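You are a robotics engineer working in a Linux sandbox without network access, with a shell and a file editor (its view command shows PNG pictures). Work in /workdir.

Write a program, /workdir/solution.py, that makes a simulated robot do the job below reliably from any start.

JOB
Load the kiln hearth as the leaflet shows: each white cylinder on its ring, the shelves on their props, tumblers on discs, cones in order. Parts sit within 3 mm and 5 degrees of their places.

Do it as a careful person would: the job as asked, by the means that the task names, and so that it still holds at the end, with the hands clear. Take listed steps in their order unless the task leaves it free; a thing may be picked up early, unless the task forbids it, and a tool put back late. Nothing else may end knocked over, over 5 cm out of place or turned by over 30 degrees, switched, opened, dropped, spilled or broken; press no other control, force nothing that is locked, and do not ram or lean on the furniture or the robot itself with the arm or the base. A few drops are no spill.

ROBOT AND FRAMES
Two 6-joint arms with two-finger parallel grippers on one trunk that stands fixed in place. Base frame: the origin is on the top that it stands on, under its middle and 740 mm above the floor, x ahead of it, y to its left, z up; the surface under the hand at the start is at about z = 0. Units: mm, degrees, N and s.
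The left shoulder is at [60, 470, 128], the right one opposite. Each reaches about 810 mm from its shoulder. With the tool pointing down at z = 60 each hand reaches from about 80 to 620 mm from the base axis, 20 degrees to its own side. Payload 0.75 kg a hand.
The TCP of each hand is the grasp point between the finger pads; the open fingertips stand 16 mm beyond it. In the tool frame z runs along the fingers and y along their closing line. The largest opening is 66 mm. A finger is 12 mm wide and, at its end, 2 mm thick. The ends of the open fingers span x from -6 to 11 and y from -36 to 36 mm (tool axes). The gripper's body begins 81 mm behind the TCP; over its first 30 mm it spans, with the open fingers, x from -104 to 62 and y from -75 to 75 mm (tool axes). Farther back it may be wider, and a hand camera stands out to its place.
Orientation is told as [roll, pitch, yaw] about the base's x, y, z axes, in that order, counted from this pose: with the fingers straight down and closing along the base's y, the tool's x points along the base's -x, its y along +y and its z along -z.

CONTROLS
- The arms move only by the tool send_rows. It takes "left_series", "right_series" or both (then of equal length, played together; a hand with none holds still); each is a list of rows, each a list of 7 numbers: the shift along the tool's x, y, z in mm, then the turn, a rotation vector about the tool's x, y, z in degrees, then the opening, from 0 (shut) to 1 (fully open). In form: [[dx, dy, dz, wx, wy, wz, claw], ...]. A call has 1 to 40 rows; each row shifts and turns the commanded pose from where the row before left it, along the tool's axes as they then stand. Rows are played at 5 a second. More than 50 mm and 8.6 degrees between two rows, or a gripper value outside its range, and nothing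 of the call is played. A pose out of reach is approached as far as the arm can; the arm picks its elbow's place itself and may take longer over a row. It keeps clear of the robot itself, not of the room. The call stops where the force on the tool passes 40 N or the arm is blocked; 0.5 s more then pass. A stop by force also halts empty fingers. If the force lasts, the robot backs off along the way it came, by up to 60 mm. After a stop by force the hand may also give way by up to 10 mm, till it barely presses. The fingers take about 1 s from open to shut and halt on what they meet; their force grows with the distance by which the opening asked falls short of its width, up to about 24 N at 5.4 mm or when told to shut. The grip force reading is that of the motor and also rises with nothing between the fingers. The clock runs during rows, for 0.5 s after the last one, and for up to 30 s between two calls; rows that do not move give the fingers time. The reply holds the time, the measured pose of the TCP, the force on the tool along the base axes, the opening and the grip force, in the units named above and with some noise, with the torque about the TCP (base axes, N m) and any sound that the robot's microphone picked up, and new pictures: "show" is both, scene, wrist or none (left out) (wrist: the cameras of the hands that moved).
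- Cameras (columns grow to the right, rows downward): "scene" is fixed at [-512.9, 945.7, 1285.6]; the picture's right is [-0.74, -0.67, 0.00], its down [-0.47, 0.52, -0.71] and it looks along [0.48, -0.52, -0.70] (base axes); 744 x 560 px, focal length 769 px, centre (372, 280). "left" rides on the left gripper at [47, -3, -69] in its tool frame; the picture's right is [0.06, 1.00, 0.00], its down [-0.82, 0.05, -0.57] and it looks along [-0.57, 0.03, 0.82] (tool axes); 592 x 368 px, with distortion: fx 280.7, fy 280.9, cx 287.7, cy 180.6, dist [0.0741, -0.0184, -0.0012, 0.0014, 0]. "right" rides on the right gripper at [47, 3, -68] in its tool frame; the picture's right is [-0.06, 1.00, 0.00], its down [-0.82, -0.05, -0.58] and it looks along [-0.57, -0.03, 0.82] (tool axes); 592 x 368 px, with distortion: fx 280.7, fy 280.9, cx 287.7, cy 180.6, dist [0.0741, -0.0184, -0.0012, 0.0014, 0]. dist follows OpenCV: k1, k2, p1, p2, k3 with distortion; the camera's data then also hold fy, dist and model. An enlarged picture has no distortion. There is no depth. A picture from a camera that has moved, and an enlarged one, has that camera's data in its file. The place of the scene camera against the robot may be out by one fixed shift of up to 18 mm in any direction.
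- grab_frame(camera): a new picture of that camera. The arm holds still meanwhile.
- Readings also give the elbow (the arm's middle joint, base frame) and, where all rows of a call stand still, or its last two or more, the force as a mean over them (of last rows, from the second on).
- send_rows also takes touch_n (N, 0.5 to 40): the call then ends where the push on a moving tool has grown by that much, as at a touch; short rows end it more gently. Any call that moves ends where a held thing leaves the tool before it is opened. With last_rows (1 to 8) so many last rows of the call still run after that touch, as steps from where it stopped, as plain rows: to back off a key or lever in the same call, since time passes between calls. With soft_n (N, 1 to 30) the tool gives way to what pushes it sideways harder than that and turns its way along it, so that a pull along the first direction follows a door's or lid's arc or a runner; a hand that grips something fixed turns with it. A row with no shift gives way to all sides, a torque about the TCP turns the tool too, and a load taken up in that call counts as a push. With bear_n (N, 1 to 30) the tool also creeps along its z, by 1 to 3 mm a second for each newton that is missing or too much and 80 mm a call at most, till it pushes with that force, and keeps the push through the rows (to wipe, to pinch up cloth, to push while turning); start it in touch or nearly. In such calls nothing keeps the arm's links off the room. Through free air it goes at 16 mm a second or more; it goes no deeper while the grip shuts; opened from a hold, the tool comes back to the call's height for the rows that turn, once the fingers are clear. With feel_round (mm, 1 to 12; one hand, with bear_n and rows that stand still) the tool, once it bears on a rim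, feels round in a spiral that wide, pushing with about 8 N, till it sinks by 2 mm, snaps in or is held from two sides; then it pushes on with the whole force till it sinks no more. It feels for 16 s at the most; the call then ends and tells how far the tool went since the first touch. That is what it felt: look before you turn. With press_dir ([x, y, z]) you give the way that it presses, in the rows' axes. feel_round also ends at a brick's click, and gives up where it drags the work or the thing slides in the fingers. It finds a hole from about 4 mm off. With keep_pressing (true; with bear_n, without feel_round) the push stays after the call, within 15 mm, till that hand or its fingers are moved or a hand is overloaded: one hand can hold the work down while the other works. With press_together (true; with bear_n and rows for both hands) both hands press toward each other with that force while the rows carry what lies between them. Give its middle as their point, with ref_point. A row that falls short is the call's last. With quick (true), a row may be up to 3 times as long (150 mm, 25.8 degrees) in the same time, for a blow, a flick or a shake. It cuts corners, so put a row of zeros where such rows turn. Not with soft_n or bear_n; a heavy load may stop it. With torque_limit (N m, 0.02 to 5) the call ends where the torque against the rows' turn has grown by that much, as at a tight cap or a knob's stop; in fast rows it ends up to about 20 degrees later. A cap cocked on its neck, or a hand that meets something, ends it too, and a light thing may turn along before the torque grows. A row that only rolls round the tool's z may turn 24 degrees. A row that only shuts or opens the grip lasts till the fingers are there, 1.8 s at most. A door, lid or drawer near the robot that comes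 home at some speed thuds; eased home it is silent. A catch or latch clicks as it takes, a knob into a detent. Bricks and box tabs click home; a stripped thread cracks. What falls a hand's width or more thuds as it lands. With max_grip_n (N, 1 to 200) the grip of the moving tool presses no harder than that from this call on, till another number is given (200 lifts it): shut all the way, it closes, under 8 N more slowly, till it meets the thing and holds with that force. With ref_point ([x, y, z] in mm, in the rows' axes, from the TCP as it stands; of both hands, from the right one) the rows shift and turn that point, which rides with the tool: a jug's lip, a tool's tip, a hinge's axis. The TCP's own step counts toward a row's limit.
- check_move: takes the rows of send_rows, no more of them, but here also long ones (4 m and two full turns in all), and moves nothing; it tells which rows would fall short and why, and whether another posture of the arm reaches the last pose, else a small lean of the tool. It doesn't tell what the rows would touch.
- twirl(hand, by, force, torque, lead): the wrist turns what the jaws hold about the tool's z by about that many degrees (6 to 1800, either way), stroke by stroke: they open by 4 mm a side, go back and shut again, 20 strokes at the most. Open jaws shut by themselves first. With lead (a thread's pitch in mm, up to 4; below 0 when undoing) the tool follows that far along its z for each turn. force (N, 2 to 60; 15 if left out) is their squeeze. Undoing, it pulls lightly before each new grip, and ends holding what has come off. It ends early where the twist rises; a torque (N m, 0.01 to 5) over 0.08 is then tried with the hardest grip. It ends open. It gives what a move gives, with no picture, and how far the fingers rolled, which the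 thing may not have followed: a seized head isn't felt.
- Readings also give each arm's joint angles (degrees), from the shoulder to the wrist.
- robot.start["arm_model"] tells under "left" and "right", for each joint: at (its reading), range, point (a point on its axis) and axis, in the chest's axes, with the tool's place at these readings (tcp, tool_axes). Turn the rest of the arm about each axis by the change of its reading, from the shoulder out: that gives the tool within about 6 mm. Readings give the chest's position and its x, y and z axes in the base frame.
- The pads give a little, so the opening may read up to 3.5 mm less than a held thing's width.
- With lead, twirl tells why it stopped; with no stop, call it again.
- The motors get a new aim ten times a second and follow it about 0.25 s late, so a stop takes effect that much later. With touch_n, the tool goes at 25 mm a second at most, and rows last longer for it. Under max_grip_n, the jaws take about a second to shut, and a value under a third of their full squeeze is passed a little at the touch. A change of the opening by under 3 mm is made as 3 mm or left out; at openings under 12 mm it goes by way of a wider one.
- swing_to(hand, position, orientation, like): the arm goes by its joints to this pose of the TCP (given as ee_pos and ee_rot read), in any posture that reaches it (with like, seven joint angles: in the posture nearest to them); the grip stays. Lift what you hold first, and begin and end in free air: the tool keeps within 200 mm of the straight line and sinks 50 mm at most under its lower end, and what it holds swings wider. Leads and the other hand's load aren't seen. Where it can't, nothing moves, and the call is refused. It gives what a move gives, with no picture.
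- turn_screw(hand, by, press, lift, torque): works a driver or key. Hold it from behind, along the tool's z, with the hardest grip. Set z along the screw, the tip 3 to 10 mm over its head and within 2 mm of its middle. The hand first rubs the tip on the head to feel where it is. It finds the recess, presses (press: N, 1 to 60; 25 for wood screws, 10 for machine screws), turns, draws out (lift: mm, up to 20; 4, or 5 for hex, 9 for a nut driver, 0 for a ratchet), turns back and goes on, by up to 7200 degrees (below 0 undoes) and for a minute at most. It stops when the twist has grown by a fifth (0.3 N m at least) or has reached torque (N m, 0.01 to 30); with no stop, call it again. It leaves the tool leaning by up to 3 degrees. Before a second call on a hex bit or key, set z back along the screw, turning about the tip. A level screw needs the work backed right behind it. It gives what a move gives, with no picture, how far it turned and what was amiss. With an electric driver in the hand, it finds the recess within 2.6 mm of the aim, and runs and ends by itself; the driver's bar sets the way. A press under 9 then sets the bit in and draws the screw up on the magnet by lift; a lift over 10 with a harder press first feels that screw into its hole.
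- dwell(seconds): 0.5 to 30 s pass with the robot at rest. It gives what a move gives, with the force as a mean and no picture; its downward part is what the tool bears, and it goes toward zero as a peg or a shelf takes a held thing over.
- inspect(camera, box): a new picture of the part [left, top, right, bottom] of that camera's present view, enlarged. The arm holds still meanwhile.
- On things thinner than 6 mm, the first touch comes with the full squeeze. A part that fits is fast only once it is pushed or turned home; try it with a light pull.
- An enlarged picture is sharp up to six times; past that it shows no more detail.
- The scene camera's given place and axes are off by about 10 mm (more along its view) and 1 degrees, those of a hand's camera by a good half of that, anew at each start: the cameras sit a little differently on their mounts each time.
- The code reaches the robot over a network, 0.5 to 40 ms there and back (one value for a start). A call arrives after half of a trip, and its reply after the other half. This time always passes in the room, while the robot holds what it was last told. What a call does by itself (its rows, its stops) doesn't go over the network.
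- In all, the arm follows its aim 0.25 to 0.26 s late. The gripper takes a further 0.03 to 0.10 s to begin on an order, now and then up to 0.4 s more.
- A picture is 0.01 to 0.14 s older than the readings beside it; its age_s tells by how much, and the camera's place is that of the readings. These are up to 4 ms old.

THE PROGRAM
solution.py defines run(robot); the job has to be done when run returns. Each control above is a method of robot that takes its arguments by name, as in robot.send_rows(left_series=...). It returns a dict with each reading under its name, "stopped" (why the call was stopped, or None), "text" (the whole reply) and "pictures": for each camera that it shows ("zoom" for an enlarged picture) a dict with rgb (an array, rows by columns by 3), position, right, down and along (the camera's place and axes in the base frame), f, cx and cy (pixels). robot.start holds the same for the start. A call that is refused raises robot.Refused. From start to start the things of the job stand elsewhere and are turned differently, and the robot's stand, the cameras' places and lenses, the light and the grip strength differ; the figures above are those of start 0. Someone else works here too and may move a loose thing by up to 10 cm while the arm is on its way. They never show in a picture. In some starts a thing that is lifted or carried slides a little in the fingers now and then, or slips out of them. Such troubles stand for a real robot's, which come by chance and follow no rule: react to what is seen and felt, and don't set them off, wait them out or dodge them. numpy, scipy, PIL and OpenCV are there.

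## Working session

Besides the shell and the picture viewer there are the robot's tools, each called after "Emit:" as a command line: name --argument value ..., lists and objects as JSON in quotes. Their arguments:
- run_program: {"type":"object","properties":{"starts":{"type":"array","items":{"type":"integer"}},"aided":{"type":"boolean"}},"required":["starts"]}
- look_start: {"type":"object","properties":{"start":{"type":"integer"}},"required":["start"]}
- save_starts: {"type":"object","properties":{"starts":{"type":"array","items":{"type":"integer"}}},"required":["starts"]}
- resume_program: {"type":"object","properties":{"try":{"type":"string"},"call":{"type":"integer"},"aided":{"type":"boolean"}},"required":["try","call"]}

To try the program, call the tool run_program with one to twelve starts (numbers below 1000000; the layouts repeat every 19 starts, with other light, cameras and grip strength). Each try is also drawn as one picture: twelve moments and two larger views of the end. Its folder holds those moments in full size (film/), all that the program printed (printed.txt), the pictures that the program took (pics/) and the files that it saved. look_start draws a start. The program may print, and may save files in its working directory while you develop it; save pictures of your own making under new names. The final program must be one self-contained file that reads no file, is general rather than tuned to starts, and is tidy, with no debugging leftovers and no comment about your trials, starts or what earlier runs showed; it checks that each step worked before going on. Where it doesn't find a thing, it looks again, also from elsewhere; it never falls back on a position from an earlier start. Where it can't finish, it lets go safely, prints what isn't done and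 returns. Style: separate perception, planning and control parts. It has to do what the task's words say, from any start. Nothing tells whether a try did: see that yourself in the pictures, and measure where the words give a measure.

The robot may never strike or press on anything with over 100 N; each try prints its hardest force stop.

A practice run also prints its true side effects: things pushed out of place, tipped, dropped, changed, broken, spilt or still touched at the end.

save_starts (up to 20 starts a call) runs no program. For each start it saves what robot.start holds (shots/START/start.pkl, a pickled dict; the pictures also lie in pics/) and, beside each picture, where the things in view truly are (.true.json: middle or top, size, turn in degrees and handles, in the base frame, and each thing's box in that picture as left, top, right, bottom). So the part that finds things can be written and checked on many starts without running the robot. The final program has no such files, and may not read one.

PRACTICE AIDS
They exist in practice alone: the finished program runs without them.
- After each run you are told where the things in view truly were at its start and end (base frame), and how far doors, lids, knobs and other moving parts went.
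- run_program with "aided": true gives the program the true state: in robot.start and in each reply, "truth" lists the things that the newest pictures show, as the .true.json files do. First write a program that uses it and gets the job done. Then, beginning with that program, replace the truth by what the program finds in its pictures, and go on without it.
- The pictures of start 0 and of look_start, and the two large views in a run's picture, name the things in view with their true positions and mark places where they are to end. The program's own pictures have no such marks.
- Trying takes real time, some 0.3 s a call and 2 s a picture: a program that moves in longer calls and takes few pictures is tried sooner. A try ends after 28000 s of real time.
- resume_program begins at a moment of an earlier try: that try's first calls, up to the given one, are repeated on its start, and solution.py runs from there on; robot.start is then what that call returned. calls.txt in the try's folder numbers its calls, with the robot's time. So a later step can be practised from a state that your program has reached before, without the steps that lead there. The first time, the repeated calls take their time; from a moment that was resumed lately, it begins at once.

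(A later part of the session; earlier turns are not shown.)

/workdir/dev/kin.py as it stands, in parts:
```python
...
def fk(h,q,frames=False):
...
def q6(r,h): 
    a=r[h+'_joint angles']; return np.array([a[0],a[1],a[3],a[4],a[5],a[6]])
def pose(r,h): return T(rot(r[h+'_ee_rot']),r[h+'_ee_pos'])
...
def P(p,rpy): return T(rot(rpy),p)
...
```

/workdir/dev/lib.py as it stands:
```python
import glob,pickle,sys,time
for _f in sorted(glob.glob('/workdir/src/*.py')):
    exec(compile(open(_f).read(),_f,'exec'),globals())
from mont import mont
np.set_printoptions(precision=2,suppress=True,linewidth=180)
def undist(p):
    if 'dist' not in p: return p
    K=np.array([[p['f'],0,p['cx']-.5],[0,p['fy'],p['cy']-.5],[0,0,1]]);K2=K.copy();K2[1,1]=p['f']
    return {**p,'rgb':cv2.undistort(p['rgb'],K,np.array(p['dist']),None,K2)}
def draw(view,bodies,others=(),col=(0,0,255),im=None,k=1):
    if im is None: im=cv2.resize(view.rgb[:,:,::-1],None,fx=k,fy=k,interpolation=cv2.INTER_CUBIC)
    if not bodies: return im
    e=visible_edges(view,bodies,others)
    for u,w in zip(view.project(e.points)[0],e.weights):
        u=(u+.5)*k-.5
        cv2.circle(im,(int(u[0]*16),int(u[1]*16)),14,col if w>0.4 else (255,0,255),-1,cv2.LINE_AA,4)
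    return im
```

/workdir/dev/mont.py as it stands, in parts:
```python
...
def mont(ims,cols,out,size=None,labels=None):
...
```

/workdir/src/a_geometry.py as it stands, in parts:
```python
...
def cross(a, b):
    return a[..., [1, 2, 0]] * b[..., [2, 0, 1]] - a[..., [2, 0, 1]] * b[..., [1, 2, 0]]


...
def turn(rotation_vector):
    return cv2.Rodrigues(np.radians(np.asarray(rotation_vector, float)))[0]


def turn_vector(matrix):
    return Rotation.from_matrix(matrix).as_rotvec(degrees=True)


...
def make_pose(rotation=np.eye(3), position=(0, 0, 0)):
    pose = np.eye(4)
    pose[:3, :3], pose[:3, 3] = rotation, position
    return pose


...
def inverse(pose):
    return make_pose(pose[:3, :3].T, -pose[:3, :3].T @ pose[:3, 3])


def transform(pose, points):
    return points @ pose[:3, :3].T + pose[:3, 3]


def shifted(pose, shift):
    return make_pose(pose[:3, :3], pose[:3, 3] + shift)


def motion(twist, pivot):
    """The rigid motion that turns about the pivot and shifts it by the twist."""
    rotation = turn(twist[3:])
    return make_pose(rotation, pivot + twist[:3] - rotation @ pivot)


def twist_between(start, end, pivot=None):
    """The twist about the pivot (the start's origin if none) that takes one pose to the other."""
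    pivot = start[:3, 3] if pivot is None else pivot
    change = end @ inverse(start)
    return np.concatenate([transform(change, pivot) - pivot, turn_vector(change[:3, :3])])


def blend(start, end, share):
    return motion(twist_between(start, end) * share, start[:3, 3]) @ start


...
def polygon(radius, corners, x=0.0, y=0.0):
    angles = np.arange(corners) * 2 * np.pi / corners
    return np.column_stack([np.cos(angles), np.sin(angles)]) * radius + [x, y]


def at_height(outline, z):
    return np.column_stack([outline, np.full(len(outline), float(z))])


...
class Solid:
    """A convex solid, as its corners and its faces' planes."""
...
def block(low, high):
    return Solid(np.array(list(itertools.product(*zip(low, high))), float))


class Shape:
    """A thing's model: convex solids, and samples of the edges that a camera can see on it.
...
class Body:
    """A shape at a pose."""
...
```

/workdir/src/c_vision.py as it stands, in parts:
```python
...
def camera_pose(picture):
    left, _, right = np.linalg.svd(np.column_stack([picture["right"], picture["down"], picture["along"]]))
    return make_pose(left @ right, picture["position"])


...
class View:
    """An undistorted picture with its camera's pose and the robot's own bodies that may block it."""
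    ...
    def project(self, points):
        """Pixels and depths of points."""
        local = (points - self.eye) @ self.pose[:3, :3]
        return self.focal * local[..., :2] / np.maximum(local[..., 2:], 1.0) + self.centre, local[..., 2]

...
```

```bash
cd /workdir && cat dev/m1.py && echo ------- && cat dev/m2.py && echo ------- && cat dev/m3.py && head -60 layouts.txt && ls runs runs/*/pics | head -120
```

```text
from lib import *
def hearth(p):
    s=Shape(3.0)
    s.add_box(rectangle(p['px'],250),26,46,0,(0,1,1))
    for n in ('w','m','n'): s.add_ring(p[n+'r'],p['rw'],p[n+'x'],p[n+'y'],46)
    for a in (1,-1):
        for b in (1,-1): s.add_recess(rectangle(p['kx'],p['ky'],a*p['cx'],b*p['cy']),46,0.5)
    return s
P=dict(px=174,wr=31,mr=26,nr=21,rw=1.6,wx=43,wy=0,mx=-43,my=-34,nx=-43,ny=40,kx=58,ky=30,cx=43,cy=94)
def measure(groups,build,P,iters=4,names=None,spread=(20,20,20,3,3,3)):
    """groups: list of [views, pose]; free: each group's pose and the dims"""
    names=names or list(P)
    for it in range(iters):
        sh=build(P); H=np.zeros((len(names),)*2); b=np.zeros(len(names)); sup=[]
        var=[build({**P,n:P[n]+1e-3}) for n in names]
        for g in groups:
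            views,pose=g[:2]; oth=g[2] if len(g)>2 else ()
            f=register(views,[Body(sh,pose)],pose[:3,3],spread,2.0,oth); g[1]=pose=f.shift@pose; sup.append(f.support)
            Js=[];ds=[];ws=[]
            for v in views:
                eye=transform(inverse(pose),v.eye)
                pts,t,o,br,w=sh.edges_seen_from(eye)
                e=visible_edges(v,[Body(sh,pose)],oth)
                if not len(e.points): continue
                from scipy.spatial import cKDTree
                idx=cKDTree(transform(pose,pts)).query(e.points)[1]
                p_,gain,d,sure,wd=match_edges(v,e,np.eye(4),1.0)
                D=[dot(((x.edges_seen_from(eye)[0]-pts)[idx]/1e-3)@pose[:3,:3].T,gain) if len(x.samples)==len(sh.samples) else 0*d for x in var]
                Js.append(np.column_stack([gain,np.radians(cross(p_-pose[:3,3],gain)),*D]));ds.append(d)
                ws.append(e.weights*sure/(1+(d/wd)**2)**2/np.maximum(.9,.2*np.linalg.norm(gain,axis=1))**2)
            J=np.vstack(Js);d=np.concatenate(ds);w=np.concatenate(ws)
            A=J.T@(J*w[:,None]);A[:6,:6]+=np.diag(np.array(spread,float)**-2);r=J.T@(w*d);K=A[6:,:6]@np.linalg.inv(A[:6,:6])
            H+=A[6:,6:]-K@A[:6,6:]; b+=r[6:]-K@r[:6]
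        H+=np.eye(len(names))*0.3
        s=np.linalg.solve(H,b)
        for n,x in zip(names,s): P[n]+=x
    print({n:(round(float(P[n]),2),round(float(e),2)) for n,e in zip(names,np.sqrt(np.diag(np.linalg.inv(H))))},np.array(sup))
if __name__=='__main__':
    groups=[]
    for s,(x,y,yaw) in {16:(356,36,3),6:(354,44,3),10:(343,90,-2)}.items():
        L=pickle.load(open(f'/workdir/runs/006_start{s}/log.pkl','rb'))
        zs=[r['pictures']['zoom'] for k,a,r in L if k=='zoom'][:5]
        vs=[View(p,camera_pose(p)) for p in zs]
        pose=flat_pose(x,y,0,yaw)@flat_pose(16,0,0)
        sh=hearth(P); best=None
        for dx in (-30,-15,0,15,30):
            for dy in (-30,-15,0,15,30):
                f=register(vs[:1],[Body(sh,shifted(pose,[dx,dy,0]))],pose[:3,3],(30,30,10,.5,.5,2),12)
                if best is None or f.support>best[0]: best=f.support,f.shift@shifted(pose,[dx,dy,0])
        print(best[0],twist_between(pose,best[1]))
        groups.append([vs,best[1]])
    measure(groups,hearth,P)
    mont([draw(g[0][i],[Body(hearth(P),g[1])]) for g,i in ((groups[1],0),(groups[2],1))],2,'/workdir/pics/m.png')
-------
from lib import *
import kin
from m1 import hearth
P=dict(px=176,wr=31,mr=26,nr=21,rw=1.8,wx=43,wy=0,mx=-43,my=-34,nx=-43,ny=40,kx=58.5,ky=30.4,cx=43,cy=94)
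HS=hearth(P)
def finger(gap):
    s=Shape()
    for g in (1,-1):
        pts=[[-4,0,16],[5,0,16],[-4,3,16],[5,3,16],[-33,3,-50],[37,3,-50],[-33,29,-50],[37,29,-50]]
        s.solids.append(Solid(np.array([[x,g*(y+gap/2-1),z] for x,y,z in pts],float)))
    return s
FS=finger(66)
res={}
for s,(x,y,yaw) in {16:(356,36,3),10:(343,90,-2),6:(354,44,3)}.items():
    L=pickle.load(open(f'/workdir/runs/006_start{s}/log.pkl','rb'))
    H=flat_pose(x,y,0,yaw)@flat_pose(15,0,0); out=[]; t=time.time()
    for i,(k,a,r) in enumerate(L):
        if k!='go' or a[0] not in r['pictures']: continue
        h=a[0]
        hp=[tt for tt in r['truth'] if tt['name']=='kiln hearth']
        if not hp or abs(hp[0]['centre'][0]-x)>0: continue
        p=undist(r['pictures'][h]); tool=kin.pose(r,h); cam=camera_pose(p)
        v=View(p,cam,[Body(FS,tool)])
        g=np.arange(-7,7.1,1); 
        tw=[np.r_[0,0,0,cam[:3,:3]@np.array([a_,b_,c_])] for a_ in g for b_ in g for c_ in (-6,-3,0,3,6)]
        poses=np.array([motion(t_,v.eye)@H for t_ in tw])
        sc=rate_poses(v,HS,poses,np.zeros((1,3)),5,150)[:,0]
        best=None
        for j in np.argsort(-sc)[:3]:
            f=register([v],[Body(HS,H)],v.eye,(15,15,15,4,4,4),8,start=poses[j]@inverse(H))
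            if best is None or f.evidence>best.evidence: best=f
        true=inverse(best.shift)@cam
        out.append(dict(i=i,h=h,tool=tool,cam=cam,true=true,info=best.information,sup=best.support,ev=best.evidence,cmd=a[1],F=r[h+'_wrist_force'],Tq=r[h+'_wrist_torque'],q=kin.q6(r,h)))
        if s==16 and i<48: print(i,h[0],kin.q6(r,h).round(0),round(best.support,2),int(best.evidence),(inverse(cam)@true)[:3,3].round(1),turn_vector((inverse(cam)@true)[:3,:3]).round(2))
    res[s]=(H,out); print(s,len(out),time.time()-t)
pickle.dump(res,open('/workdir/dev/cal.pkl','wb'))
-------
from lib import *
import kin
res=pickle.load(open('cal.pkl','rb'))
def getq(o):
    qs=[kin.ik(o['h'],o['tool'],f) for f in (False,True)]
    qs=[q for q in qs if q is not None]
    if not qs: return None
    q=min(qs,key=lambda q:np.abs((q-o['q']+180)%360-180).sum())
    return q
AX=[Z,Y,Y,X,Y,X]
def torques(h,q,ms=((1,(30,0,150),0.8),(2,(100,0,0),0.4),(3,(50,0,0),0.4),(4,(40,0,0),0.12),(5,(-35,0,12),0.6))):
    M,F=kin.fk(h,q,True); tau=np.zeros(6); s=kin.SG[h]; sg=[-s,1,1,-s,1,-s]
    for k,c,m in ms:
        p=transform(F[k],np.array(c,float))
        for j in range(k+1): tau[j]+=sg[j]*(F[j][:3,:3]@AX[j])@np.cross(p-F[j][:3,3],[0,0,-9.81*m])/1000
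    return tau
def run(s,h,free,show=False):
    H,out=res[s]; O=[o for o in out if o['h']==h and o['sup']>0.7 and o['ev']>250 and not 21<o['i']<45 and not(76<o['i']<101)]
    for o in O: o['qq']=getq(o)
    O=[o for o in O if o['qq'] is not None and o['qq'][2]>20]
    for o in O: o['tau']=torques(h,o['qq'])
    C=inverse(O[0]['tool'])@O[0]['cam']
    sig=dict(off=[3]*6,mount=[5]*3+[2]*3,hearth=[3,3,.01,.01,.01,1],comp=[1e-3,1,1,1,1,1e-3],play=[1e-3,1,1,1,1,1e-3],base=[5,5,5,1,1,1],ecc=[1]*12,gain=[1]*6,len=[3]*3)
    names=free; idx=np.cumsum([0]+[len(sig[n]) for n in names]); S=np.concatenate([sig[n] for n in names])
    def errs(x):
        p={n:np.zeros(len(v)) for n,v in sig.items()}; p.update({n:x[idx[i]:idx[i+1]] for i,n in enumerate(names)})
        E=[]
        for o in O:
            q0=o['qq']; q=q0+p['off']+p['comp']*o['tau']+p['play']*np.tanh(o['tau']/0.05)+p['ecc'][:6]*np.sin(np.radians(q0))+p['ecc'][6:]*np.cos(np.radians(q0))+p['gain']*q0/100
            M,F=kin.fk(h,q,True)
            M[:3,3]+=p['len'][0]*F[1][:3,2]+p['len'][1]*F[2][:3,0]+p['len'][2]*F[1][:3,0]
            pred=motion(p['base'],np.array([60,470*kin.SG[h],0.]))@M@C@motion(p['mount'],np.zeros(3))
            meas=motion(p['hearth'],H[:3,3])@o['true']
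            E.append(twist_between(pred,meas))
        return np.array(E)
    W=[np.linalg.cholesky(np.linalg.inv(np.linalg.inv(o['info'])+np.diag([.2]*3+[.06]*3)**2)).T for o in O]
    def f(x): return np.concatenate([w@e for w,e in zip(W,errs(x))]+[x/S])
    r=least_squares(f,np.zeros(len(S)),loss='soft_l1',x_scale=S,max_nfev=15)
    E=errs(r.x)
    near=np.array([np.r_[e[:3]+np.cross(np.radians(e[3:]),H[:3,3]+[0,0,46]-o['true'][:3,3])] for e,o in zip(E,O)])
    print(s,h,len(O),free[3:],'cost %.0f'%r.cost,'rms',np.sqrt((E**2).mean(0)),'at hearth',np.sqrt((near**2).mean(0)))
    if show:
        for i,n in enumerate(names): print('    ',n,r.x[idx[i]:idx[i+1]])
if __name__=='__main__':
  for s,h in ((16,'left'),(16,'right'),(10,'left'),(10,'right'),(6,'left')):
    b=['off','mount','hearth']
    for ex in ([],['comp'],['comp','play'],['comp','base'],['comp','ecc'],['comp','len'],['comp','play','base','ecc','len']):
        run(s,h,b+ex,ex==['comp','play'] or (len(ex)>4 and s==16))
== 0 [-512.9  945.7 1285.6] [282.9, 213.7, 315.4] [340.8, -96.5, 228.4] [0.0, -0.2, 127.8]
   cone plaque [148.0, -322.0, 7.0] [100.0, 30.0, 14.0] 53.0 0 [0.0, 14.0] 
   dipped tumbler [382.0, -262.0, 35.0] [42.0, 42.0, 52.0] -90.0 0 [9.0, 61.0] 
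   dipped tumbler [503.0, -371.0, 35.0] [42.0, 42.0, 52.0] -103.0 0 [9.0, 61.0] 
   firing disc [307.0, -148.0, 13.0] [52.0, 52.0, 8.0] -86.0 0 [9.0, 17.0] 
   firing disc [380.0, -141.0, 13.0] [52.0, 52.0, 8.0] -106.0 0 [9.0, 17.0] 
   kiln hearth [354.0, 47.0, 23.0] [254.0, 210.0, 46.0] -89.0 0 [0.0, 46.0] 
   kiln shelf [372.0, 325.0, 22.0] [226.0, 58.0, 10.0] -90.0 0 [17.0, 27.0] 
   kiln shelf [462.0, 325.0, 22.0] [226.0, 58.0, 10.0] -90.0 0 [17.0, 27.0] 
   medium porcelain cylinder [199.0, -461.0, 27.0] [46.0, 46.0, 54.0] 112.0 0 [0.0, 54.0] 
   narrow porcelain cylinder [415.0, -370.0, 39.0] [36.0, 36.0, 60.0] 114.0 0 [9.0, 69.0] 
   shelf prop [215.0, 125.0, 38.0] [26.0, 54.0, 75.0] -172.0 0 [0.0, 75.0] 
   shelf prop [250.0, 415.0, 22.0] [26.0, 54.0, 75.0] -114.0 90 [9.0, 35.0] 
   shelf prop [272.0, 323.0, 22.0] [26.0, 54.0, 75.0] 153.0 90 [9.0, 35.0] 
   shelf prop [298.0, 231.0, 47.0] [26.0, 54.0, 75.0] -95.0 0 [9.0, 84.0] 
   wide porcelain cylinder [465.0, -180.0, 33.0] [56.0, 56.0, 48.0] -90.0 0 [9.0, 57.0] 
   witness cone [95.0, -178.0, 30.0] [18.0, 16.0, 60.0] -40.0 0 [0.0, 60.0] 
== 1 [-475.3  708.1 1546.7] [290.2, 1.8, 227.2] [274.7, -315.8, 331.1] [-0.1, 0.0, 128.0]
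   cone plaque [253.0, -347.0, 16.0] [100.0, 30.0, 14.0] -66.0 0 [9.0, 23.0] 
   dipped tumbler [332.0, -412.0, 35.0] [42.0, 42.0, 52.0] -90.0 0 [9.0, 61.0] 
   dipped tumbler [344.0, -351.0, 35.0] [42.0, 42.0, 52.0] -169.0 0 [9.0, 61.0] 
   firing disc [62.0, -321.0, 4.0] [52.0, 52.0, 8.0] -156.0 0 [0.0, 8.0] 
   firing disc [501.0, -464.0, 4.0] [52.0, 52.0, 8.0] 176.0 0 [0.0, 8.0] 
   kiln hearth [280.0, -113.0, 23.0] [254.0, 210.0, 46.0] -93.0 0 [0.0, 46.0] 
   kiln shelf [322.0, 175.0, 22.0] [226.0, 58.0, 10.0] -90.0 0 [17.0, 27.0] 
   kiln shelf [412.0, 175.0, 22.0] [226.0, 58.0, 10.0] -90.0 0 [17.0, 27.0] 
   medium porcelain cylinder [592.0, -568.0, 27.0] [46.0, 46.0, 54.0] 4.0 0 [0.0, 54.0] 
   shelf prop [94.0, 255.0, 38.0] [26.0, 54.0, 75.0] 10.0 0 [0.0, 75.0] 
   shelf prop [102.0, 160.0, 38.0] [26.0, 54.0, 75.0] -15.0 0 [0.0, 75.0] 
   shelf prop [181.0, 171.0, 47.0] [26.0, 54.0, 75.0] -72.0 0 [9.0, 84.0] 
   shelf prop [249.0, 270.0, 47.0] [26.0, 54.0, 75.0] -126.0 0 [9.0, 84.0] 
   wide porcelain cylinder [255.0, -451.0, 33.0] [56.0, 56.0, 48.0] 5.0 0 [9.0, 57.0] 
   witness cone [361.0, -587.0, 2.0] [18.0, 16.0, 60.0] -175.0 93 [-11.0, 16.0] 
   witness cone [454.0, -611.0, 30.0] [18.0, 16.0, 60.0] -170.0 0 [0.0, 60.0] 
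== 2 [-522.2  762.  1437.4] [326.5, 138.2, 253.3] [330.4, -129.2, 267.6] [-0.0, -0.1, 128.0]
   cone plaque [147.0, -184.0, 7.0] [100.0, 30.0, 14.0] -130.0 0 [0.0, 14.0] 
   dipped tumbler [382.0, -262.0, 35.0] [42.0, 42.0, 52.0] -90.0 0 [9.0, 61.0] 
   dipped tumbler [392.0, -182.0, 35.0] [42.0, 42.0, 52.0] -49.0 0 [9.0, 61.0] 
   firing disc [260.0, -435.0, 4.0] [52.0, 52.0, 8.0] -120.0 0 [0.0, 8.0] 
   firing disc [305.0, -177.0, 13.0] [52.0, 52.0, 8.0] -90.0 0 [9.0, 17.0] 
   kiln hearth [357.0, 36.0, 23.0] [254.0, 210.0, 46.0] -92.0 0 [0.0, 46.0] 
   kiln shelf [372.0, 325.0, 22.0] [226.0, 58.0, 10.0] -90.0 0 [17.0, 27.0] 
   kiln shelf [462.0, 325.0, 22.0] [226.0, 58.0, 10.0] -90.0 0 [17.0, 27.0] 
   medium porcelain cylinder [425.0, -347.0, 36.0] [46.0, 46.0, 54.0] -169.0 0 [9.0, 63.0] 
   narrow porcelain cylinder [583.0, -307.0, 30.0] [36.0, 36.0, 60.0] -55.0 0 [0.0, 60.0] 
   shelf prop [168.0, 314.0, 38.0] [26.0, 54.0, 75.0] -113.0 0 [0.0, 75.0] 
   shelf prop [199.0, 129.0, 38.0] [26.0, 54.0, 75.0] -17.0 0 [0.0, 75.0] 
   shelf prop [200.0, 349.0, 38.0] [26.0, 54.0, 75.0] -180.0 0 [0.0, 75.0] 
   shelf prop [272.0, 274.0, 47.0] [26.0, 54.0, 75.0] 83.0 0 [9.0, 84.0] 
   wide porcelain cylinder [312.0, -257.0, 33.0] [56.0, 56.0, 48.0] -157.0 0 [9.0, 57.0] 
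   witness cone [150.0, -314.0, 30.0] [18.0, 16.0, 60.0] 62.0 0 [0.0, 60.0] 
== 3 [-159.2  566.7 1245.3] [349.2, 60.6, 227.4] [352.3, -225.5, 229.7] [-0.1, -0.1, 127.9]
   cone plaque [452.0, -238.0, 16.0] [100.0, 30.0, 14.0] 179.0 0 [9.0, 23.0] 
   dipped tumbler [382.0, -362.0, 35.0] [42.0, 42.0, 52.0] -90.0 0 [9.0, 61.0] 
   dipped tumbler [440.0, -303.0, 35.0] [42.0, 42.0, 52.0] 103.0 0 [9.0, 61.0] 
   firing disc [111.0, -288.0, 4.0] [52.0, 52.0, 8.0] 86.0 0 [0.0, 8.0] 
   firing disc [578.0, -458.0, 4.0] [52.0, 52.0, 8.0] 50.0 0 [0.0, 8.0] 
   kiln hearth [351.0, -69.0, 23.0] [254.0, 210.0, 46.0] -89.0 0 [0.0, 46.0] 
   kiln shelf [372.0, 225.0, 22.0] [226.0, 58.0, 10.0] -90.0 0 [17.0, 27.0] 
   kiln shelf [462.0, 225.0, 22.0] [226.0, 58.0, 10.0] -90.0 0 [17.0, 27.0] 
runs:
002_start1
003_start16
004_start16
005_start16
006_start10
006_start16
006_start6
007_start16

runs/002_start1/pics:
000_left.json
000_left.png
000_right.json
000_right.png
000_scene.json
000_scene.png

runs/003_start16/pics:
000_left.json
000_left.png
000_right.json
000_right.png
000_scene.json
000_scene.png
002_right.json
002_right.png
002_scene.json
002_scene.png
003_zoom.json
003_zoom.png
004_zoom.json
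004_zoom.png
005_zoom.json
005_zoom.png
006_zoom.json
006_zoom.png
007_zoom.json
007_zoom.png
008_right.json
008_right.png
009_right.json
009_right.png
010_zoom.json
010_zoom.png
011_zoom.json
011_zoom.png

runs/004_start16/pics:
000_left.json
000_left.png
000_right.json
000_right.png
000_scene.json
000_scene.png
057_right.json
057_right.png
058_zoom.json
058_zoom.png
059_scene.json
059_scene.png
060_zoom.json
060_zoom.png

runs/005_start16/pics:
000_left.json
000_left.png
000_right.json
000_right.png
000_scene.json
000_scene.png
002_right.json
002_right.png
002_scene.json
002_scene.png
003_zoom.json
003_zoom.png
004_zoom.json
004_zoom.png
005_zoom.json
005_zoom.png
006_zoom.json
006_zoom.png
007_zoom.json
007_zoom.png
008_zoom.json
008_zoom.png
009_zoom.json
009_zoom.png
010_zoom.json
010_zoom.png
012_right.json
012_right.png
015_right.json
015_right.png
018_right.json
018_right.png
019_zoom.json
019_zoom.png
022_right.json
022_right.png
024_zoom.json
024_zoom.png
027_right.json
027_right.png
028_zoom.json
028_zoom.png
032_right.json
032_right.png
034_zoom.json
034_zoom.png
037_right.json
037_right.png
039_zoom.json
039_zoom.png
042_right.json
042_right.png
043_zoom.json
043_zoom.png
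```

View /workdir/start0/pics/000_scene.png

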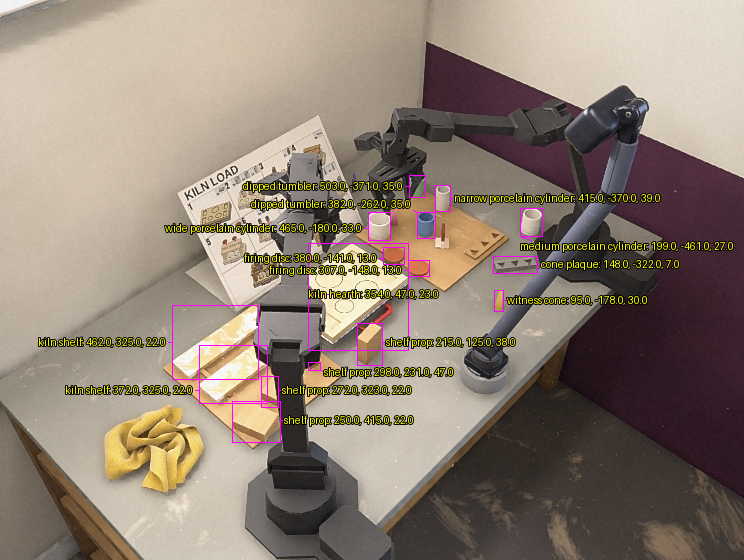

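View /workdir/runs/003_start16/pics/007_zoom.png

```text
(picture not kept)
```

```bash
cd /workdir && cat > src/b1_robot.py <<'EOF'


# ======================================================================================================
# Models: the robot
# ======================================================================================================

SIDES = {"left": 1, "right": -1}
WIDEST = 66.0          # the gripper's largest opening
FINGERTIP = 16.0       # how far the fingertips stand beyond the TCP
WRIST = 200.0          # from the wrist's centre to the TCP
UPPER_ARM, FOREARM, ELBOW_CRANK = np.hypot(60, 300), 300.0, np.degrees(np.arctan2(60, 300))
JOINT_STEPS = np.array([[0, 0, 0], [0, 0, 0], [60, 0, 300], [200, 0, 0], [100, 0, 0], [105, 0, 0]], float)
JOINT_AXES = (2, 1, 1, 0, 1, 0)
FLANGE = make_pose(turn(Y * 90), X * 95)
USABLE_JOINTS = np.array([[-110, -85, 26, -115, 14, -165], [73, 64, 165, 115, 118, 165]], float)
PARKED = np.array([-20, -25, 95, 0, 100, 0], float)


def shoulder(side):
    return np.array([60.0, 470.0 * side, 128.0])


def axis_turns(axis, angles):
    """Poses that turn about a coordinate axis."""
    i, j = (axis + 1) % 3, (axis + 2) % 3
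    poses = np.tile(np.eye(4), (*np.shape(angles), 1, 1))
    poses[..., i, i] = poses[..., j, j] = np.cos(np.radians(angles))
    poses[..., j, i] = np.sin(np.radians(angles))
    poses[..., i, j] = -poses[..., j, i]
    return poses


def joint_signs(side):
    return np.array([-side, 1, 1, -side, 1, -side])


def link_frames(side, joints):
    """The poses of the six links and of the tool, for one or many rows of joint angles."""
    angles = joints * joint_signs(side) - [0, 0, 90, 0, 0, 0]
    frames = [make_pose(position=shoulder(side))]
    for index, (axis, step) in enumerate(zip(JOINT_AXES, JOINT_STEPS)):
        link = axis_turns(axis, angles[..., index])
        link[..., :3, 3] = step
        frames.append(frames[-1] @ link)
    return np.stack([*frames[1:], frames[-1] @ FLANGE], axis=-3)


def solve_joints(side, tools):
    """The joint angles, elbow up and wrist bent down, for one or many tool poses; NaN where out of reach."""
    x, y, z = np.moveaxis(tools[..., :3, 3] - WRIST * tools[..., :3, 2] - shoulder(side), -1, 0)
    cosine = (x * x + y * y + z * z - UPPER_ARM ** 2 - FOREARM ** 2) / (2 * UPPER_ARM * FOREARM)
    bend = np.arccos(np.where(np.abs(cosine) < 1, cosine, np.nan))
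    lean = np.arctan2(np.hypot(x, y), z) - np.arctan2(FOREARM * np.sin(bend), UPPER_ARM + FOREARM * cosine)
    waist, lean, bend = np.degrees([np.arctan2(y, x), lean, bend])
    forearm = axis_turns(2, waist) @ axis_turns(1, lean + bend - 90)
    wrist = np.swapaxes(forearm[..., :3, :3], -1, -2) @ tools[..., :3, :3] @ FLANGE[:3, :3].T
    twist, pitch, roll = np.degrees([np.arctan2(wrist[..., 1, 0], -wrist[..., 2, 0]),
                                     np.arccos(np.clip(wrist[..., 0, 0], -1, 1)),
                                     np.arctan2(wrist[..., 0, 1], wrist[..., 0, 2])])
    return np.stack([waist, lean - ELBOW_CRANK, bend + ELBOW_CRANK, twist, pitch, roll], -1) * joint_signs(side)


def joint_room(joints):
    """The least angle that any joint has left within its usable range; negative outside of it."""
    room = np.minimum(joints - USABLE_JOINTS[0], USABLE_JOINTS[1] - joints).min(-1)
    return np.nan_to_num(room, nan=-90.0)


class ArmModel:
    """Where an arm's tool and camera truly are, given the angles that its motors read.

    The errors are: six joint offsets, six joint sags, the base's twist and the camera mount's twist.
    """

    SPREAD = np.array([3] * 6 + [0.01, 0.5, 0.5, 0.5, 0.5, 0.01] + [4, 4, 3, 0.5, 0.5, 0.5] + [5] * 3 + [0.7] * 3)

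    def __init__(self, side, mount, errors=np.zeros(24)):
        self.side, self.given_mount, self.errors = side, mount, errors
        self.base = motion(errors[12:18], shoulder(side) * [1, 1, 0])
        self.mount = mount @ motion(errors[18:], np.zeros(3))

    def offsets(self, joints):
        frames = link_frames(self.side, joints)
        axes = np.stack([frames[..., i, :3, axis] for i, axis in enumerate(JOINT_AXES)], -2)
        weight = frames[..., 6:, :3, 3] - 110 * frames[..., 6:, :3, 2]
        levers = cross(weight - frames[..., :6, :3, 3], -Z)
        return self.errors[:6] + self.errors[6:12] * dot(axes, levers) * joint_signs(self.side) / 400

    def frames(self, joints):
        return self.base @ link_frames(self.side, joints + self.offsets(joints))

    def tool(self, joints):
        return self.frames(joints)[..., 6, :, :]

    def camera(self, joints):
        return self.tool(joints) @ self.mount

    def joints(self, tools):
        true = solve_joints(self.side, inverse(self.base) @ tools)
        return true - self.offsets(true - self.offsets(true))


def solids_shape(*solids):
    shape = Shape()
    shape.solids = list(solids)
    return shape


def finger_section(z, x_from, x_to, inner, outer):
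    return [[x, y, z] for x in (x_from, x_to) for y in (inner, outer)]


FINGER = solids_shape(
    Solid(finger_section(16, -3, 6, 0, 2.5) + finger_section(-8, -14, 17, 1, 13)),
    Solid(finger_section(-8, -14, 17, 1, 13) + finger_section(-50, -34, 38, 3, 31)),
    block((-36, -8, -81), (40, 31, -50)))
OTHER_FINGER = solids_shape(*(Solid(solid.corners * [1, -1, 1]) for solid in FINGER.solids))
PALM = solids_shape(block((-42, -76, -112), (42, 76, -80)), block((38, -16, -92), (66, 16, -60)),
                    block((-106, -26, -158), (-40, 26, -100)), block((-45, -32, -170), (30, 32, -110)))
LINKS = {0: solids_shape(block((-45, -55, -55), (45, 55, 25))),
         1: solids_shape(block((-28, -48, -25), (28, 48, 325)), block((0, -48, 272), (88, 48, 328))),
         2: solids_shape(block((-25, -50, -24), (205, 50, 24))),
         3: solids_shape(block((-5, -40, -26), (125, 40, 26))),
         4: solids_shape(block((-20, -36, -30), (75, 36, 62)))}
PEDESTAL = solids_shape(Solid(np.vstack([at_height(polygon(112, 16), z) for z in (0, 22)])),
                        Solid(np.vstack([at_height(polygon(78, 16), z) for z in (0, 82)])),
                        block((-200, -55, 0), (0, 55, 72)))
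MAST = solids_shape(Solid(np.vstack([at_height(polygon(48, 16), z) for z in (0, 40)])),
                    Solid(np.vstack([at_height(polygon(38, 12), z) for z in (0, 110)])))
STAND = [Body(PEDESTAL, make_pose(position=shoulder(side) * [1, 1, 0])) for side in SIDES.values()]
STAND.append(Body(MAST, np.eye(4)))


def finger_bodies(tool, opening):
    return [Body(FINGER, tool @ make_pose(position=Y * opening / 2)),
            Body(OTHER_FINGER, tool @ make_pose(position=-Y * opening / 2))]


def arm_bodies(frames, opening):
    """An arm's links, palm and fingers."""
    links = [Body(shape, frames[..., index, :, :]) for index, shape in LINKS.items()]
    return [*links, Body(PALM, frames[..., 6, :, :]), *finger_bodies(frames[..., 6, :, :], opening)]
EOF
cat > /tmp/t1.py <<'EOF'
import sys; sys.path.insert(0,'/workdir/dev')
from lib import *
import kin
rng=np.random.default_rng(0)
for h,s in SIDES.items():
    q=rng.uniform(USABLE_JOINTS[0],USABLE_JOINTS[1],(5,6)); q[:,1]=rng.uniform(-10,50,5);q[:,2]=rng.uniform(30,100,5)
    F=link_frames(s,q)
    print(np.abs(F[:,6]-np.array([kin.fk(h,x) for x in q])).max(), np.abs(solve_joints(s,F[:,6])-q).max())
    m=ArmModel(s,np.eye(4),ArmModel.SPREAD*rng.normal(size=24))
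    print(np.abs(m.joints(m.tool(q))-q).max(), m.tool(q[0]).shape)
r=pickle.load(open('/workdir/shots/0/start.pkl','rb'))
p=r['pictures']['left']; print({k:v for k,v in p.items() if k!='rgb'})
print(link_frames(1,PARKED)[6])
ims=[]
for n in (0,3):
    r=pickle.load(open(f'/workdir/shots/{n}/start.pkl','rb'))
    p=r['pictures']['scene']; v=View(p,camera_pose(p)); im=v.rgb[:,:,::-1].copy()
    for b in STAND+[b for h,s in SIDES.items() for b in arm_bodies(link_frames(s,kin.q6(r,h)),66)]:
        for so in b.shape.solids:
            u=v.project(transform(b.pose,so.corners))[0].astype(np.int32)
            cv2.polylines(im,[cv2.convexHull(u)],True,(0,255,0),1)
    ims.append(im)
mont(ims,2,'/workdir/pics/m.png')
EOF
python3 /tmp/t1.py; cat dev/mont.py
```

```text
5.684341886080802e-14 5.684341886080802e-14
0.0015321591766053189 (4, 4)
1.1368683772161603e-13 9.947598300641403e-14
2.922674847249951e-05 (4, 4)
{'position': array([236.8, 209.6, 383.2]), 'right': array([-0.06,  1.  ,  0.01]), 'down': array([0.82, 0.04, 0.57]), 'along': array([ 0.57,  0.04, -0.82]), 'f': 280.7, 'cx': 287.7, 'cy': 180.6, 'fy': 280.9, 'dist': array([ 0.07, -0.02, -0.  ,  0.  ,  0.  ]), 'model': 'radial', 'age_s': 0.022}
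[[ -0.93  -0.34   0.16 289.5 ]
 [ -0.34   0.94   0.06 553.53]
 [ -0.17   0.    -0.98 330.89]
 [  0.     0.     0.     1.  ]]
import sys,glob,cv2,numpy as np
def mont(ims,cols,out,size=None,labels=None):
    if size: ims=[cv2.resize(i,size,interpolation=cv2.INTER_AREA) for i in ims]
    H=max(i.shape[0] for i in ims);W=max(i.shape[1] for i in ims)
    rows=(len(ims)+cols-1)//cols
    M=np.zeros((rows*H,cols*W,3),np.uint8)
    for k,i in enumerate(ims):
        y,x=k//cols*H,k%cols*W
        M[y:y+i.shape[0],x:x+i.shape[1]]=i
        if labels: cv2.putText(M,str(labels[k]),(x+4,y+16),0,0.5,(0,0,255),2)
    cv2.imwrite(out,M)
if __name__=='__main__':
    cols=int(sys.argv[1]); fs=sys.argv[2:]
    size=None
    if 'x' in fs[0] and fs[0][0].isdigit(): size=tuple(map(int,fs[0].split('x'))); fs=fs[1:]
    mont([cv2.imread(f) for f in fs],cols,'/workdir/pics/m.png',size,[f.split('/')[-1][:-4] for f in fs])
```

View /workdir/pics/m.png

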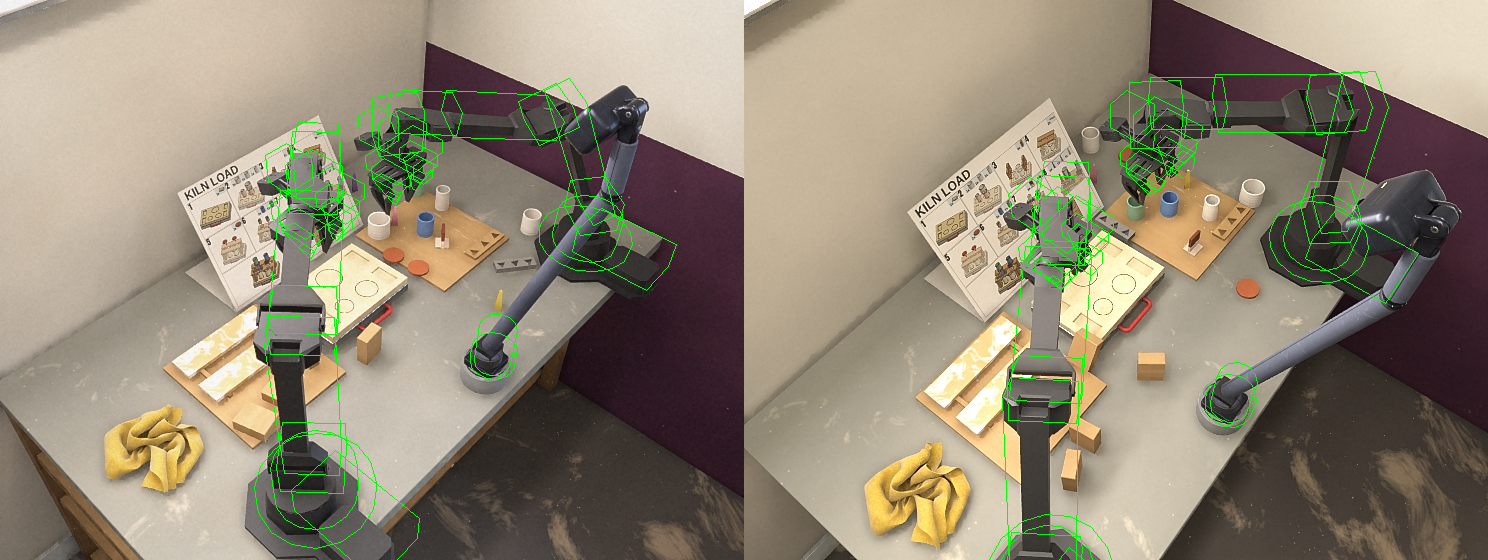

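```bash
cd /workdir && cat > src/f1_arm.py <<'EOF'


# ======================================================================================================
# Control: one arm
# ======================================================================================================

class Trouble(Exception):
    """A step did not go as planned."""


def read_tool(reply, hand):
    rotation = Rotation.from_euler("xyz", reply[f"{hand}_ee_rot"], degrees=True).as_matrix()
    return make_pose(rotation @ np.diag([-1.0, 1.0, -1.0]), reply[f"{hand}_ee_pos"])


def rows_between(start, end):
    """Shifts and turns, along the tool's axes and within a row's limits, that lead from one pose to another."""
    twist = twist_between(start, end)
    count = int(max(np.linalg.norm(twist[:3]) / 48, np.linalg.norm(twist[3:]) / 8.3)) + 1
    poses = [blend(start, end, i / count) for i in range(count + 1)]
    steps = [inverse(a) @ b for a, b in zip(poses, poses[1:])]
    return [[*step[:3, 3].tolist(), *turn_vector(step[:3, :3]).tolist()] for step in steps]


def paced(side, path, stride):
    """A path of joint angles cut into rows of about the stride (mm), shorter ones at its start and end."""
    fine = np.vstack([np.linspace(a, b, int(np.abs(b - a).max() / 2) + 2) for a, b in zip(path, path[1:])])
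    tools = link_frames(side, fine)[:, 6]
    shift = np.linalg.norm(np.diff(tools[:, :3, 3], axis=0), axis=1)
    swing = np.linalg.norm(np.diff(tools[:, :3, :3], axis=0), axis=(1, 2)) * np.degrees(0.5 ** 0.5)
    done = np.concatenate([[0], np.cumsum(np.maximum(shift, 5.5 * swing) + 1e-6)])
    count = int(done[-1] / stride + min(2.0, done[-1] / 4)) + 1
    strides = np.minimum(np.minimum(np.arange(1, count + 1) / 2.5, np.arange(count, 0, -1) / 3), 1)
    marks = np.cumsum(strides) / strides.sum() * done[-1]
    return np.column_stack([np.interp(marks, done, column) for column in fine.T])


class Arm:
    """An arm's readings and motions.

    Friction makes each joint stop short of its command, so the command leads by an angle that depends on the
    way in which the joint goes. These leads are learnt anew from every motion.
    """

    LEADS = np.array([[-0.15, -0.8, -0.6, -0.08, -0.18, -0.05], [0.15, 0.55, 0.2, 0.08, 0.08, 0.15]])
    NEGLIGIBLE = np.array([0.015, 0.015, 0.02, 0.04, 0.04, 0.1])

    def __init__(self, robot, hand):
        self.robot, self.hand, self.side = robot, hand, SIDES[hand]
        self.command = read_tool(robot.start, hand)
        self.model = ArmModel(self.side, inverse(self.command) @ camera_pose(robot.start["pictures"][hand]))
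        self.leads = self.LEADS.copy()
        self.rising = np.zeros(6, bool)
        self.asked_opening = WIDEST
        self.note(robot.start)

    def note(self, reply):
        self.joints = solve_joints(self.side, read_tool(reply, self.hand))
        self.opening = reply[f"{self.hand}_finger_gap"]
        self.force = np.array(reply[f"{self.hand}_wrist_force"])
        self.reply = reply

    @property
    def tool(self):
        return self.model.tool(self.joints)

    def bodies(self):
        return arm_bodies(self.model.frames(self.joints), self.opening)

    def send(self, rows, **options):
        """Play rows; after a stop the command is where the tool stands."""
        for first in range(0, len(rows), 40):
            series = [[*row, self.asked_opening / WIDEST] for row in rows[first:first + 40]]
            reply = self.robot.send_rows(**{f"{self.hand}_series": series}, show="none", **options)
            self.note(reply)
            if reply["stopped"] or "short" in reply["text"]:
                self.command = read_tool(reply, self.hand)
                raise Trouble(f"the {self.hand} arm stopped: {reply['stopped'] or 'a row fell short'}")

    def play(self, waypoints):
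        """Lead the joints through the waypoints, one for each row."""
        before, was_rising, every = self.joints, self.rising, np.arange(6)
        rows, last, asked = [], self.joints, solve_joints(self.side, self.command)
        for waypoint in waypoints:
            going = np.abs(waypoint - last) > self.NEGLIGIBLE
            self.rising = np.where(going, waypoint > last, self.rising)
            asked = np.where(going, waypoint + self.leads[self.rising * 1, every], asked + 0)
            last = np.where(going, waypoint, last)
            command = link_frames(self.side, asked)[6]
            rows += rows_between(self.command, command)
            self.command = command
        self.send(rows + [[0.0] * 6])
        way = np.where(self.rising, 1, -1)
        driven, gone = last != before, (self.joints - before) * way
        stuck = driven & (np.abs(gone) < 0.3 * np.abs(last - before)) & (np.abs(last - before) < 1)
        change = driven * (last - self.joints) + stuck * way * 0.25 * (self.LEADS[1] - self.LEADS[0]) * 0.3
        both = ~stuck & ((self.rising == was_rising) | (np.abs(gone) > 3))
        self.leads[self.rising * 1, every] += change
        self.leads[1 - self.rising, every] += change * both
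        self.leads[1 - self.rising, every] = self.leads[self.rising * 1, every] - way * np.clip(
            self.leads[1] - self.leads[0], 0.02, 2.5)

    def follow(self, path, stride=40.0):
        """Go along a path of joint angles."""
        self.play(paced(self.side, np.vstack([self.joints, path]), stride))

    def miss(self, tool):
        """How far the tool is from a pose, counting a degree as a millimetre."""
        return np.linalg.norm(twist_between(self.tool, tool))

    def settle(self, tool, within=0.3):
        """Bring the tool, which is already near, precisely to a pose."""
        goal = self.model.joints(tool)
        for _ in range(6):
            if self.miss(tool) < within:
                break
            self.follow([goal], 4.0)
EOF
cat > dev/rec.py <<'EOF'
"""records every call to calls.pkl (streamed)"""
import pickle,time,cv2,numpy as np
class Rec:
    def __init__(s,robot,keep=True):
        s.r=robot; s.start=robot.start; s.Refused=robot.Refused; s.f=open('calls.pkl','wb'); s.n=0; s.t=0; s.keep=keep
        pickle.dump(('start',{},robot.start),s.f)
    def __getattr__(s,name):
        def call(**kw):
            t=time.time(); s.n+=1
            try: r=getattr(s.r,name)(**kw)
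            except s.Refused as e:
                pickle.dump((name,kw,'REFUSED '+str(e)),s.f); s.f.flush(); raise
            s.t+=time.time()-t
            if s.keep: pickle.dump((name,kw,r),s.f); s.f.flush()
            return r
        return call
def load(path):
    f=open(path,'rb'); out=[]
    while True:
        try: out.append(pickle.load(f))
        except EOFError: return out
EOF
cat > solution.py <<'EOF'
import sys; sys.path.insert(0,'/workdir/dev')
from lib import *
from rec import Rec
import kin
def run(robot):
    robot=Rec(robot); out=open('out.txt','w')
    a=Arm(robot,'right'); b=Arm(robot,'left')
    rng=np.random.default_rng(1)
    t0=time.time()
    b.follow([PARKED])
    r=robot.swing_to(hand='right',position=[330,-150,300],orientation=[0,0,0]); print(r['text'],file=out)
    a.note(r); a.command=kin.P([330,-150,300],[0,0,0])
    for p,rpy in (([350,-300,200],[0,0,0]),([340,0,260],[20,0,40]),([150,-200,200],[0,0,90]),([560,-450,200],[0,-25,0])):
        T=kin.P(p,rpy); a.follow([a.model.joints(T)]); print('big',a.miss(T).round(2),a.leads.ravel(),file=out)
        for k in range(7):
            if k: T=shifted(T,[0,0,-25] if k==3 else [0,0,25] if k==6 else rng.normal(size=3)*1.2)
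            ms=[]
            for i in range(6):
                if a.miss(T)<0.25: break
                q=a.model.joints(T); a.follow([q],6); ms.append(a.miss(T))
                if i==0: e=a.joints-q; d=twist_between(T,a.tool)[:3]
            print(k,np.array(ms),e,d,a.force,file=out)
        print(a.leads.ravel(),file=out)
        for s in (2,10):
            a.note(robot.dwell(seconds=s)); print('dwell',s,twist_between(T,a.tool),file=out)
    print(robot.n,robot.t,a.reply['time_s'],time.time()-t0)
EOF
```

```text
(no output)
```

Emit:
run_program --starts '[16]'

```text
start 16: the program crashed; ended at 63 s after 47 calls; force stops 0; side effects: none; picture: runs/008_start16/film.png
truly, at the start (base frame, mm): kiln hearth middle [356.0, 36.0, 23.0], turned -87.0 degrees; shelf prop middle [293.0, 250.0, 47.0], turned -142.0 degrees; shelf prop middle [161.0, 336.0, 38.0], turned 56.0 degrees; shelf prop middle [205.0, 129.0, 38.0], turned 17.0 degrees; shelf prop middle [251.0, 340.0, 47.0], turned 52.0 degrees; narrow porcelain cylinder middle [503.0, -350.0, 39.0], turned -57.0 degrees; medium porcelain cylinder middle [434.0, -411.0, 32.0], turned -85.0 degrees; wide porcelain cylinder middle [490.0, -256.0, 33.0], turned 48.0 degrees; kiln shelf middle [462.0, 325.0, 22.0], turned -90.0 degrees; firing disc middle [94.0, -190.0, 4.0], turned 135.0 degrees; dipped tumbler middle [337.0, -194.0, 35.0], turned -7.0 degrees; kiln shelf middle [372.0, 325.0, 22.0], turned -90.0 degrees; firing disc middle [309.0, -464.0, 4.0], turned 116.0 degrees; dipped tumbler middle [382.0, -262.0, 35.0], turned -90.0 degrees; cone plaque middle [254.0, -215.0, 16.0], turned 86.0 degrees; witness cone middle [191.0, -466.0, 30.0], turned -169.0 degrees
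truly, at the end (base frame, mm): kiln hearth middle [356.0, 36.0, 23.0], turned -87.0 degrees; shelf prop middle [293.0, 250.0, 47.0], turned -142.0 degrees; shelf prop middle [161.0, 336.0, 38.0], turned 56.0 degrees; shelf prop middle [205.0, 129.0, 38.0], turned 17.0 degrees; shelf prop middle [251.0, 340.0, 47.0], turned 52.0 degrees; narrow porcelain cylinder middle [503.0, -350.0, 39.0], turned -57.0 degrees; medium porcelain cylinder middle [434.0, -411.0, 32.0], turned -85.0 degrees; wide porcelain cylinder middle [490.0, -256.0, 33.0], turned 48.0 degrees; kiln shelf middle [462.0, 325.0, 22.0], turned -90.0 degrees; firing disc middle [94.0, -190.0, 4.0], turned 135.0 degrees; dipped tumbler middle [337.0, -194.0, 35.0], turned -7.0 degrees; kiln shelf middle [372.0, 325.0, 22.0], turned -90.0 degrees; firing disc middle [309.0, -464.0, 4.0], turned 116.0 degrees; dipped tumbler middle [382.0, -262.0, 35.0], turned -90.0 degrees; cone plaque middle [254.0, -215.0, 16.0], turned 86.0 degrees; witness cone middle [191.0, -466.0, 30.0], turned -169.0 degrees
Traceback (most recent call last):
  File "solution.py", line 14, in run
    T=kin.P(p,rpy); a.follow([a.model.joints(T)]); print('big',a.miss(T).round(2),a.leads.ravel(),file=out)
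                    ~~~~~~~~^^^^^^^^^^^^^^^^^^^^^
  File "/workdir/src/f1_arm.py", line 105, in follow
    self.play(paced(self.side, np.vstack([self.joints, path]), stride))
              ~~~~~^^^^^^^^^^^^^^^^^^^^^^^^^^^^^^^^^^^^^^^^^^^^^^^^^^^
  File "/workdir/src/f1_arm.py", line 27, in paced
    fine = np.vstack([np.linspace(a, b, int(np.abs(b - a).max() / 2) + 2) for a, b in zip(path, path[1:])])
                                        ~~~^^^^^^^^^^^^^^^^^^^^^^^^^
ValueError: cannot convert float NaN to integer
```

```bash
cd /workdir && cat runs/008*/out.txt
```

```text
time_s: 4.7
left_ee_pos: [287.4, 556.5, 329.5]
left_ee_rot: [-1.3, -9.8, 20.3]
left_wrist_force: [8.5, 2.1, 8.5]
left_wrist_torque: [0.02, 0.12, 0.07]
left_finger_gap: 65.9
left_gripper_force: 0.0
left_joint angles: [-22.2, -25.0, 0.0, 95.3, 1.7, 100.0, -1.6]
left_elbow: [-7.0, 442.0, 425.0]
right_ee_pos: [328.7, -149.6, 294.5]
right_ee_rot: [-0.5, 0.3, 0.1]
right_wrist_force: [-11.6, -12.6, -12.3]
right_wrist_torque: [0.31, -0.13, -0.02]
right_finger_gap: 65.9
right_gripper_force: 0.0
right_joint angles: [50.0, 14.9, 0.0, 57.4, 0.0, 108.4, 49.9]
right_elbow: [146.1, -366.8, 403.0]
chest position: [0.2, 0.0, 127.8]
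chest axes: [[1.0, 0.0, 0.0], [0.0, 1.0, 0.0], [0.0, 0.0, 1.0]]
big 5.7 [ 0.07 -1.86 -0.46 -0.17 -0.63  0.2   0.37 -0.51  0.34 -0.15 -0.37  0.4 ]
0 [1.08 1.4  0.44 1.   1.73 1.1 ] [ 0.24 -0.27  0.28 -0.15 -0.27  0.36] [-0.9  0.5  0.1] [-0.2  1.4 -7. ]
1 [1.97 0.89 0.92 2.08 1.87 2.09] [-0.21  0.19  0.15  0.24 -0.13 -0.13] [ 0.29 -0.29 -1.9 ] [3.  1.8 5.8]
2 [1.77 1.13 1.26 1.31 1.86 1.86] [-0.22 -0.16  0.32  0.   -0.16  0.08] [-0.15 -1.57 -0.73] [9.9 6.  3. ]
3 [1.01 0.75 0.85 0.91 0.79 1.38] [-0.05 -0.16  0.15  0.35 -0.19 -0.11] [-0.55  0.73  0.17] [-7.7 -4.4 -2.6]
4 [1.59 2.6  2.19 2.4  1.   1.67] [-0.08 -0.02 -0.27  0.09  0.24 -0.2 ] [0.39 0.03 1.53] [-10.2  -4.9  -3.9]
5 [2.32 1.79 1.12 1.44 1.32 0.71] [-0.14 -0.34  0.1   0.    0.24  0.06] [-0.96 -1.5   1.47] [0.8 0.9 6.2]
6 [2.1  0.52 1.19 2.17 1.49 2.57] [-0.05  0.07  0.29 -0.14 -0.4   0.07] [ 0.64 -0.5  -1.93] [10.4  5.5  4.1]
[-0.29 -1.98 -0.64 -0.07 -0.38 -0.2   0.12  0.19  0.2   0.19 -0.02  0.26]
dwell 2 [ 0.74  0.2   2.37  0.2  -0.1   0.  ]
dwell 10 [-0.16  0.2   3.17  0.2  -0.3   0.1 ]
```

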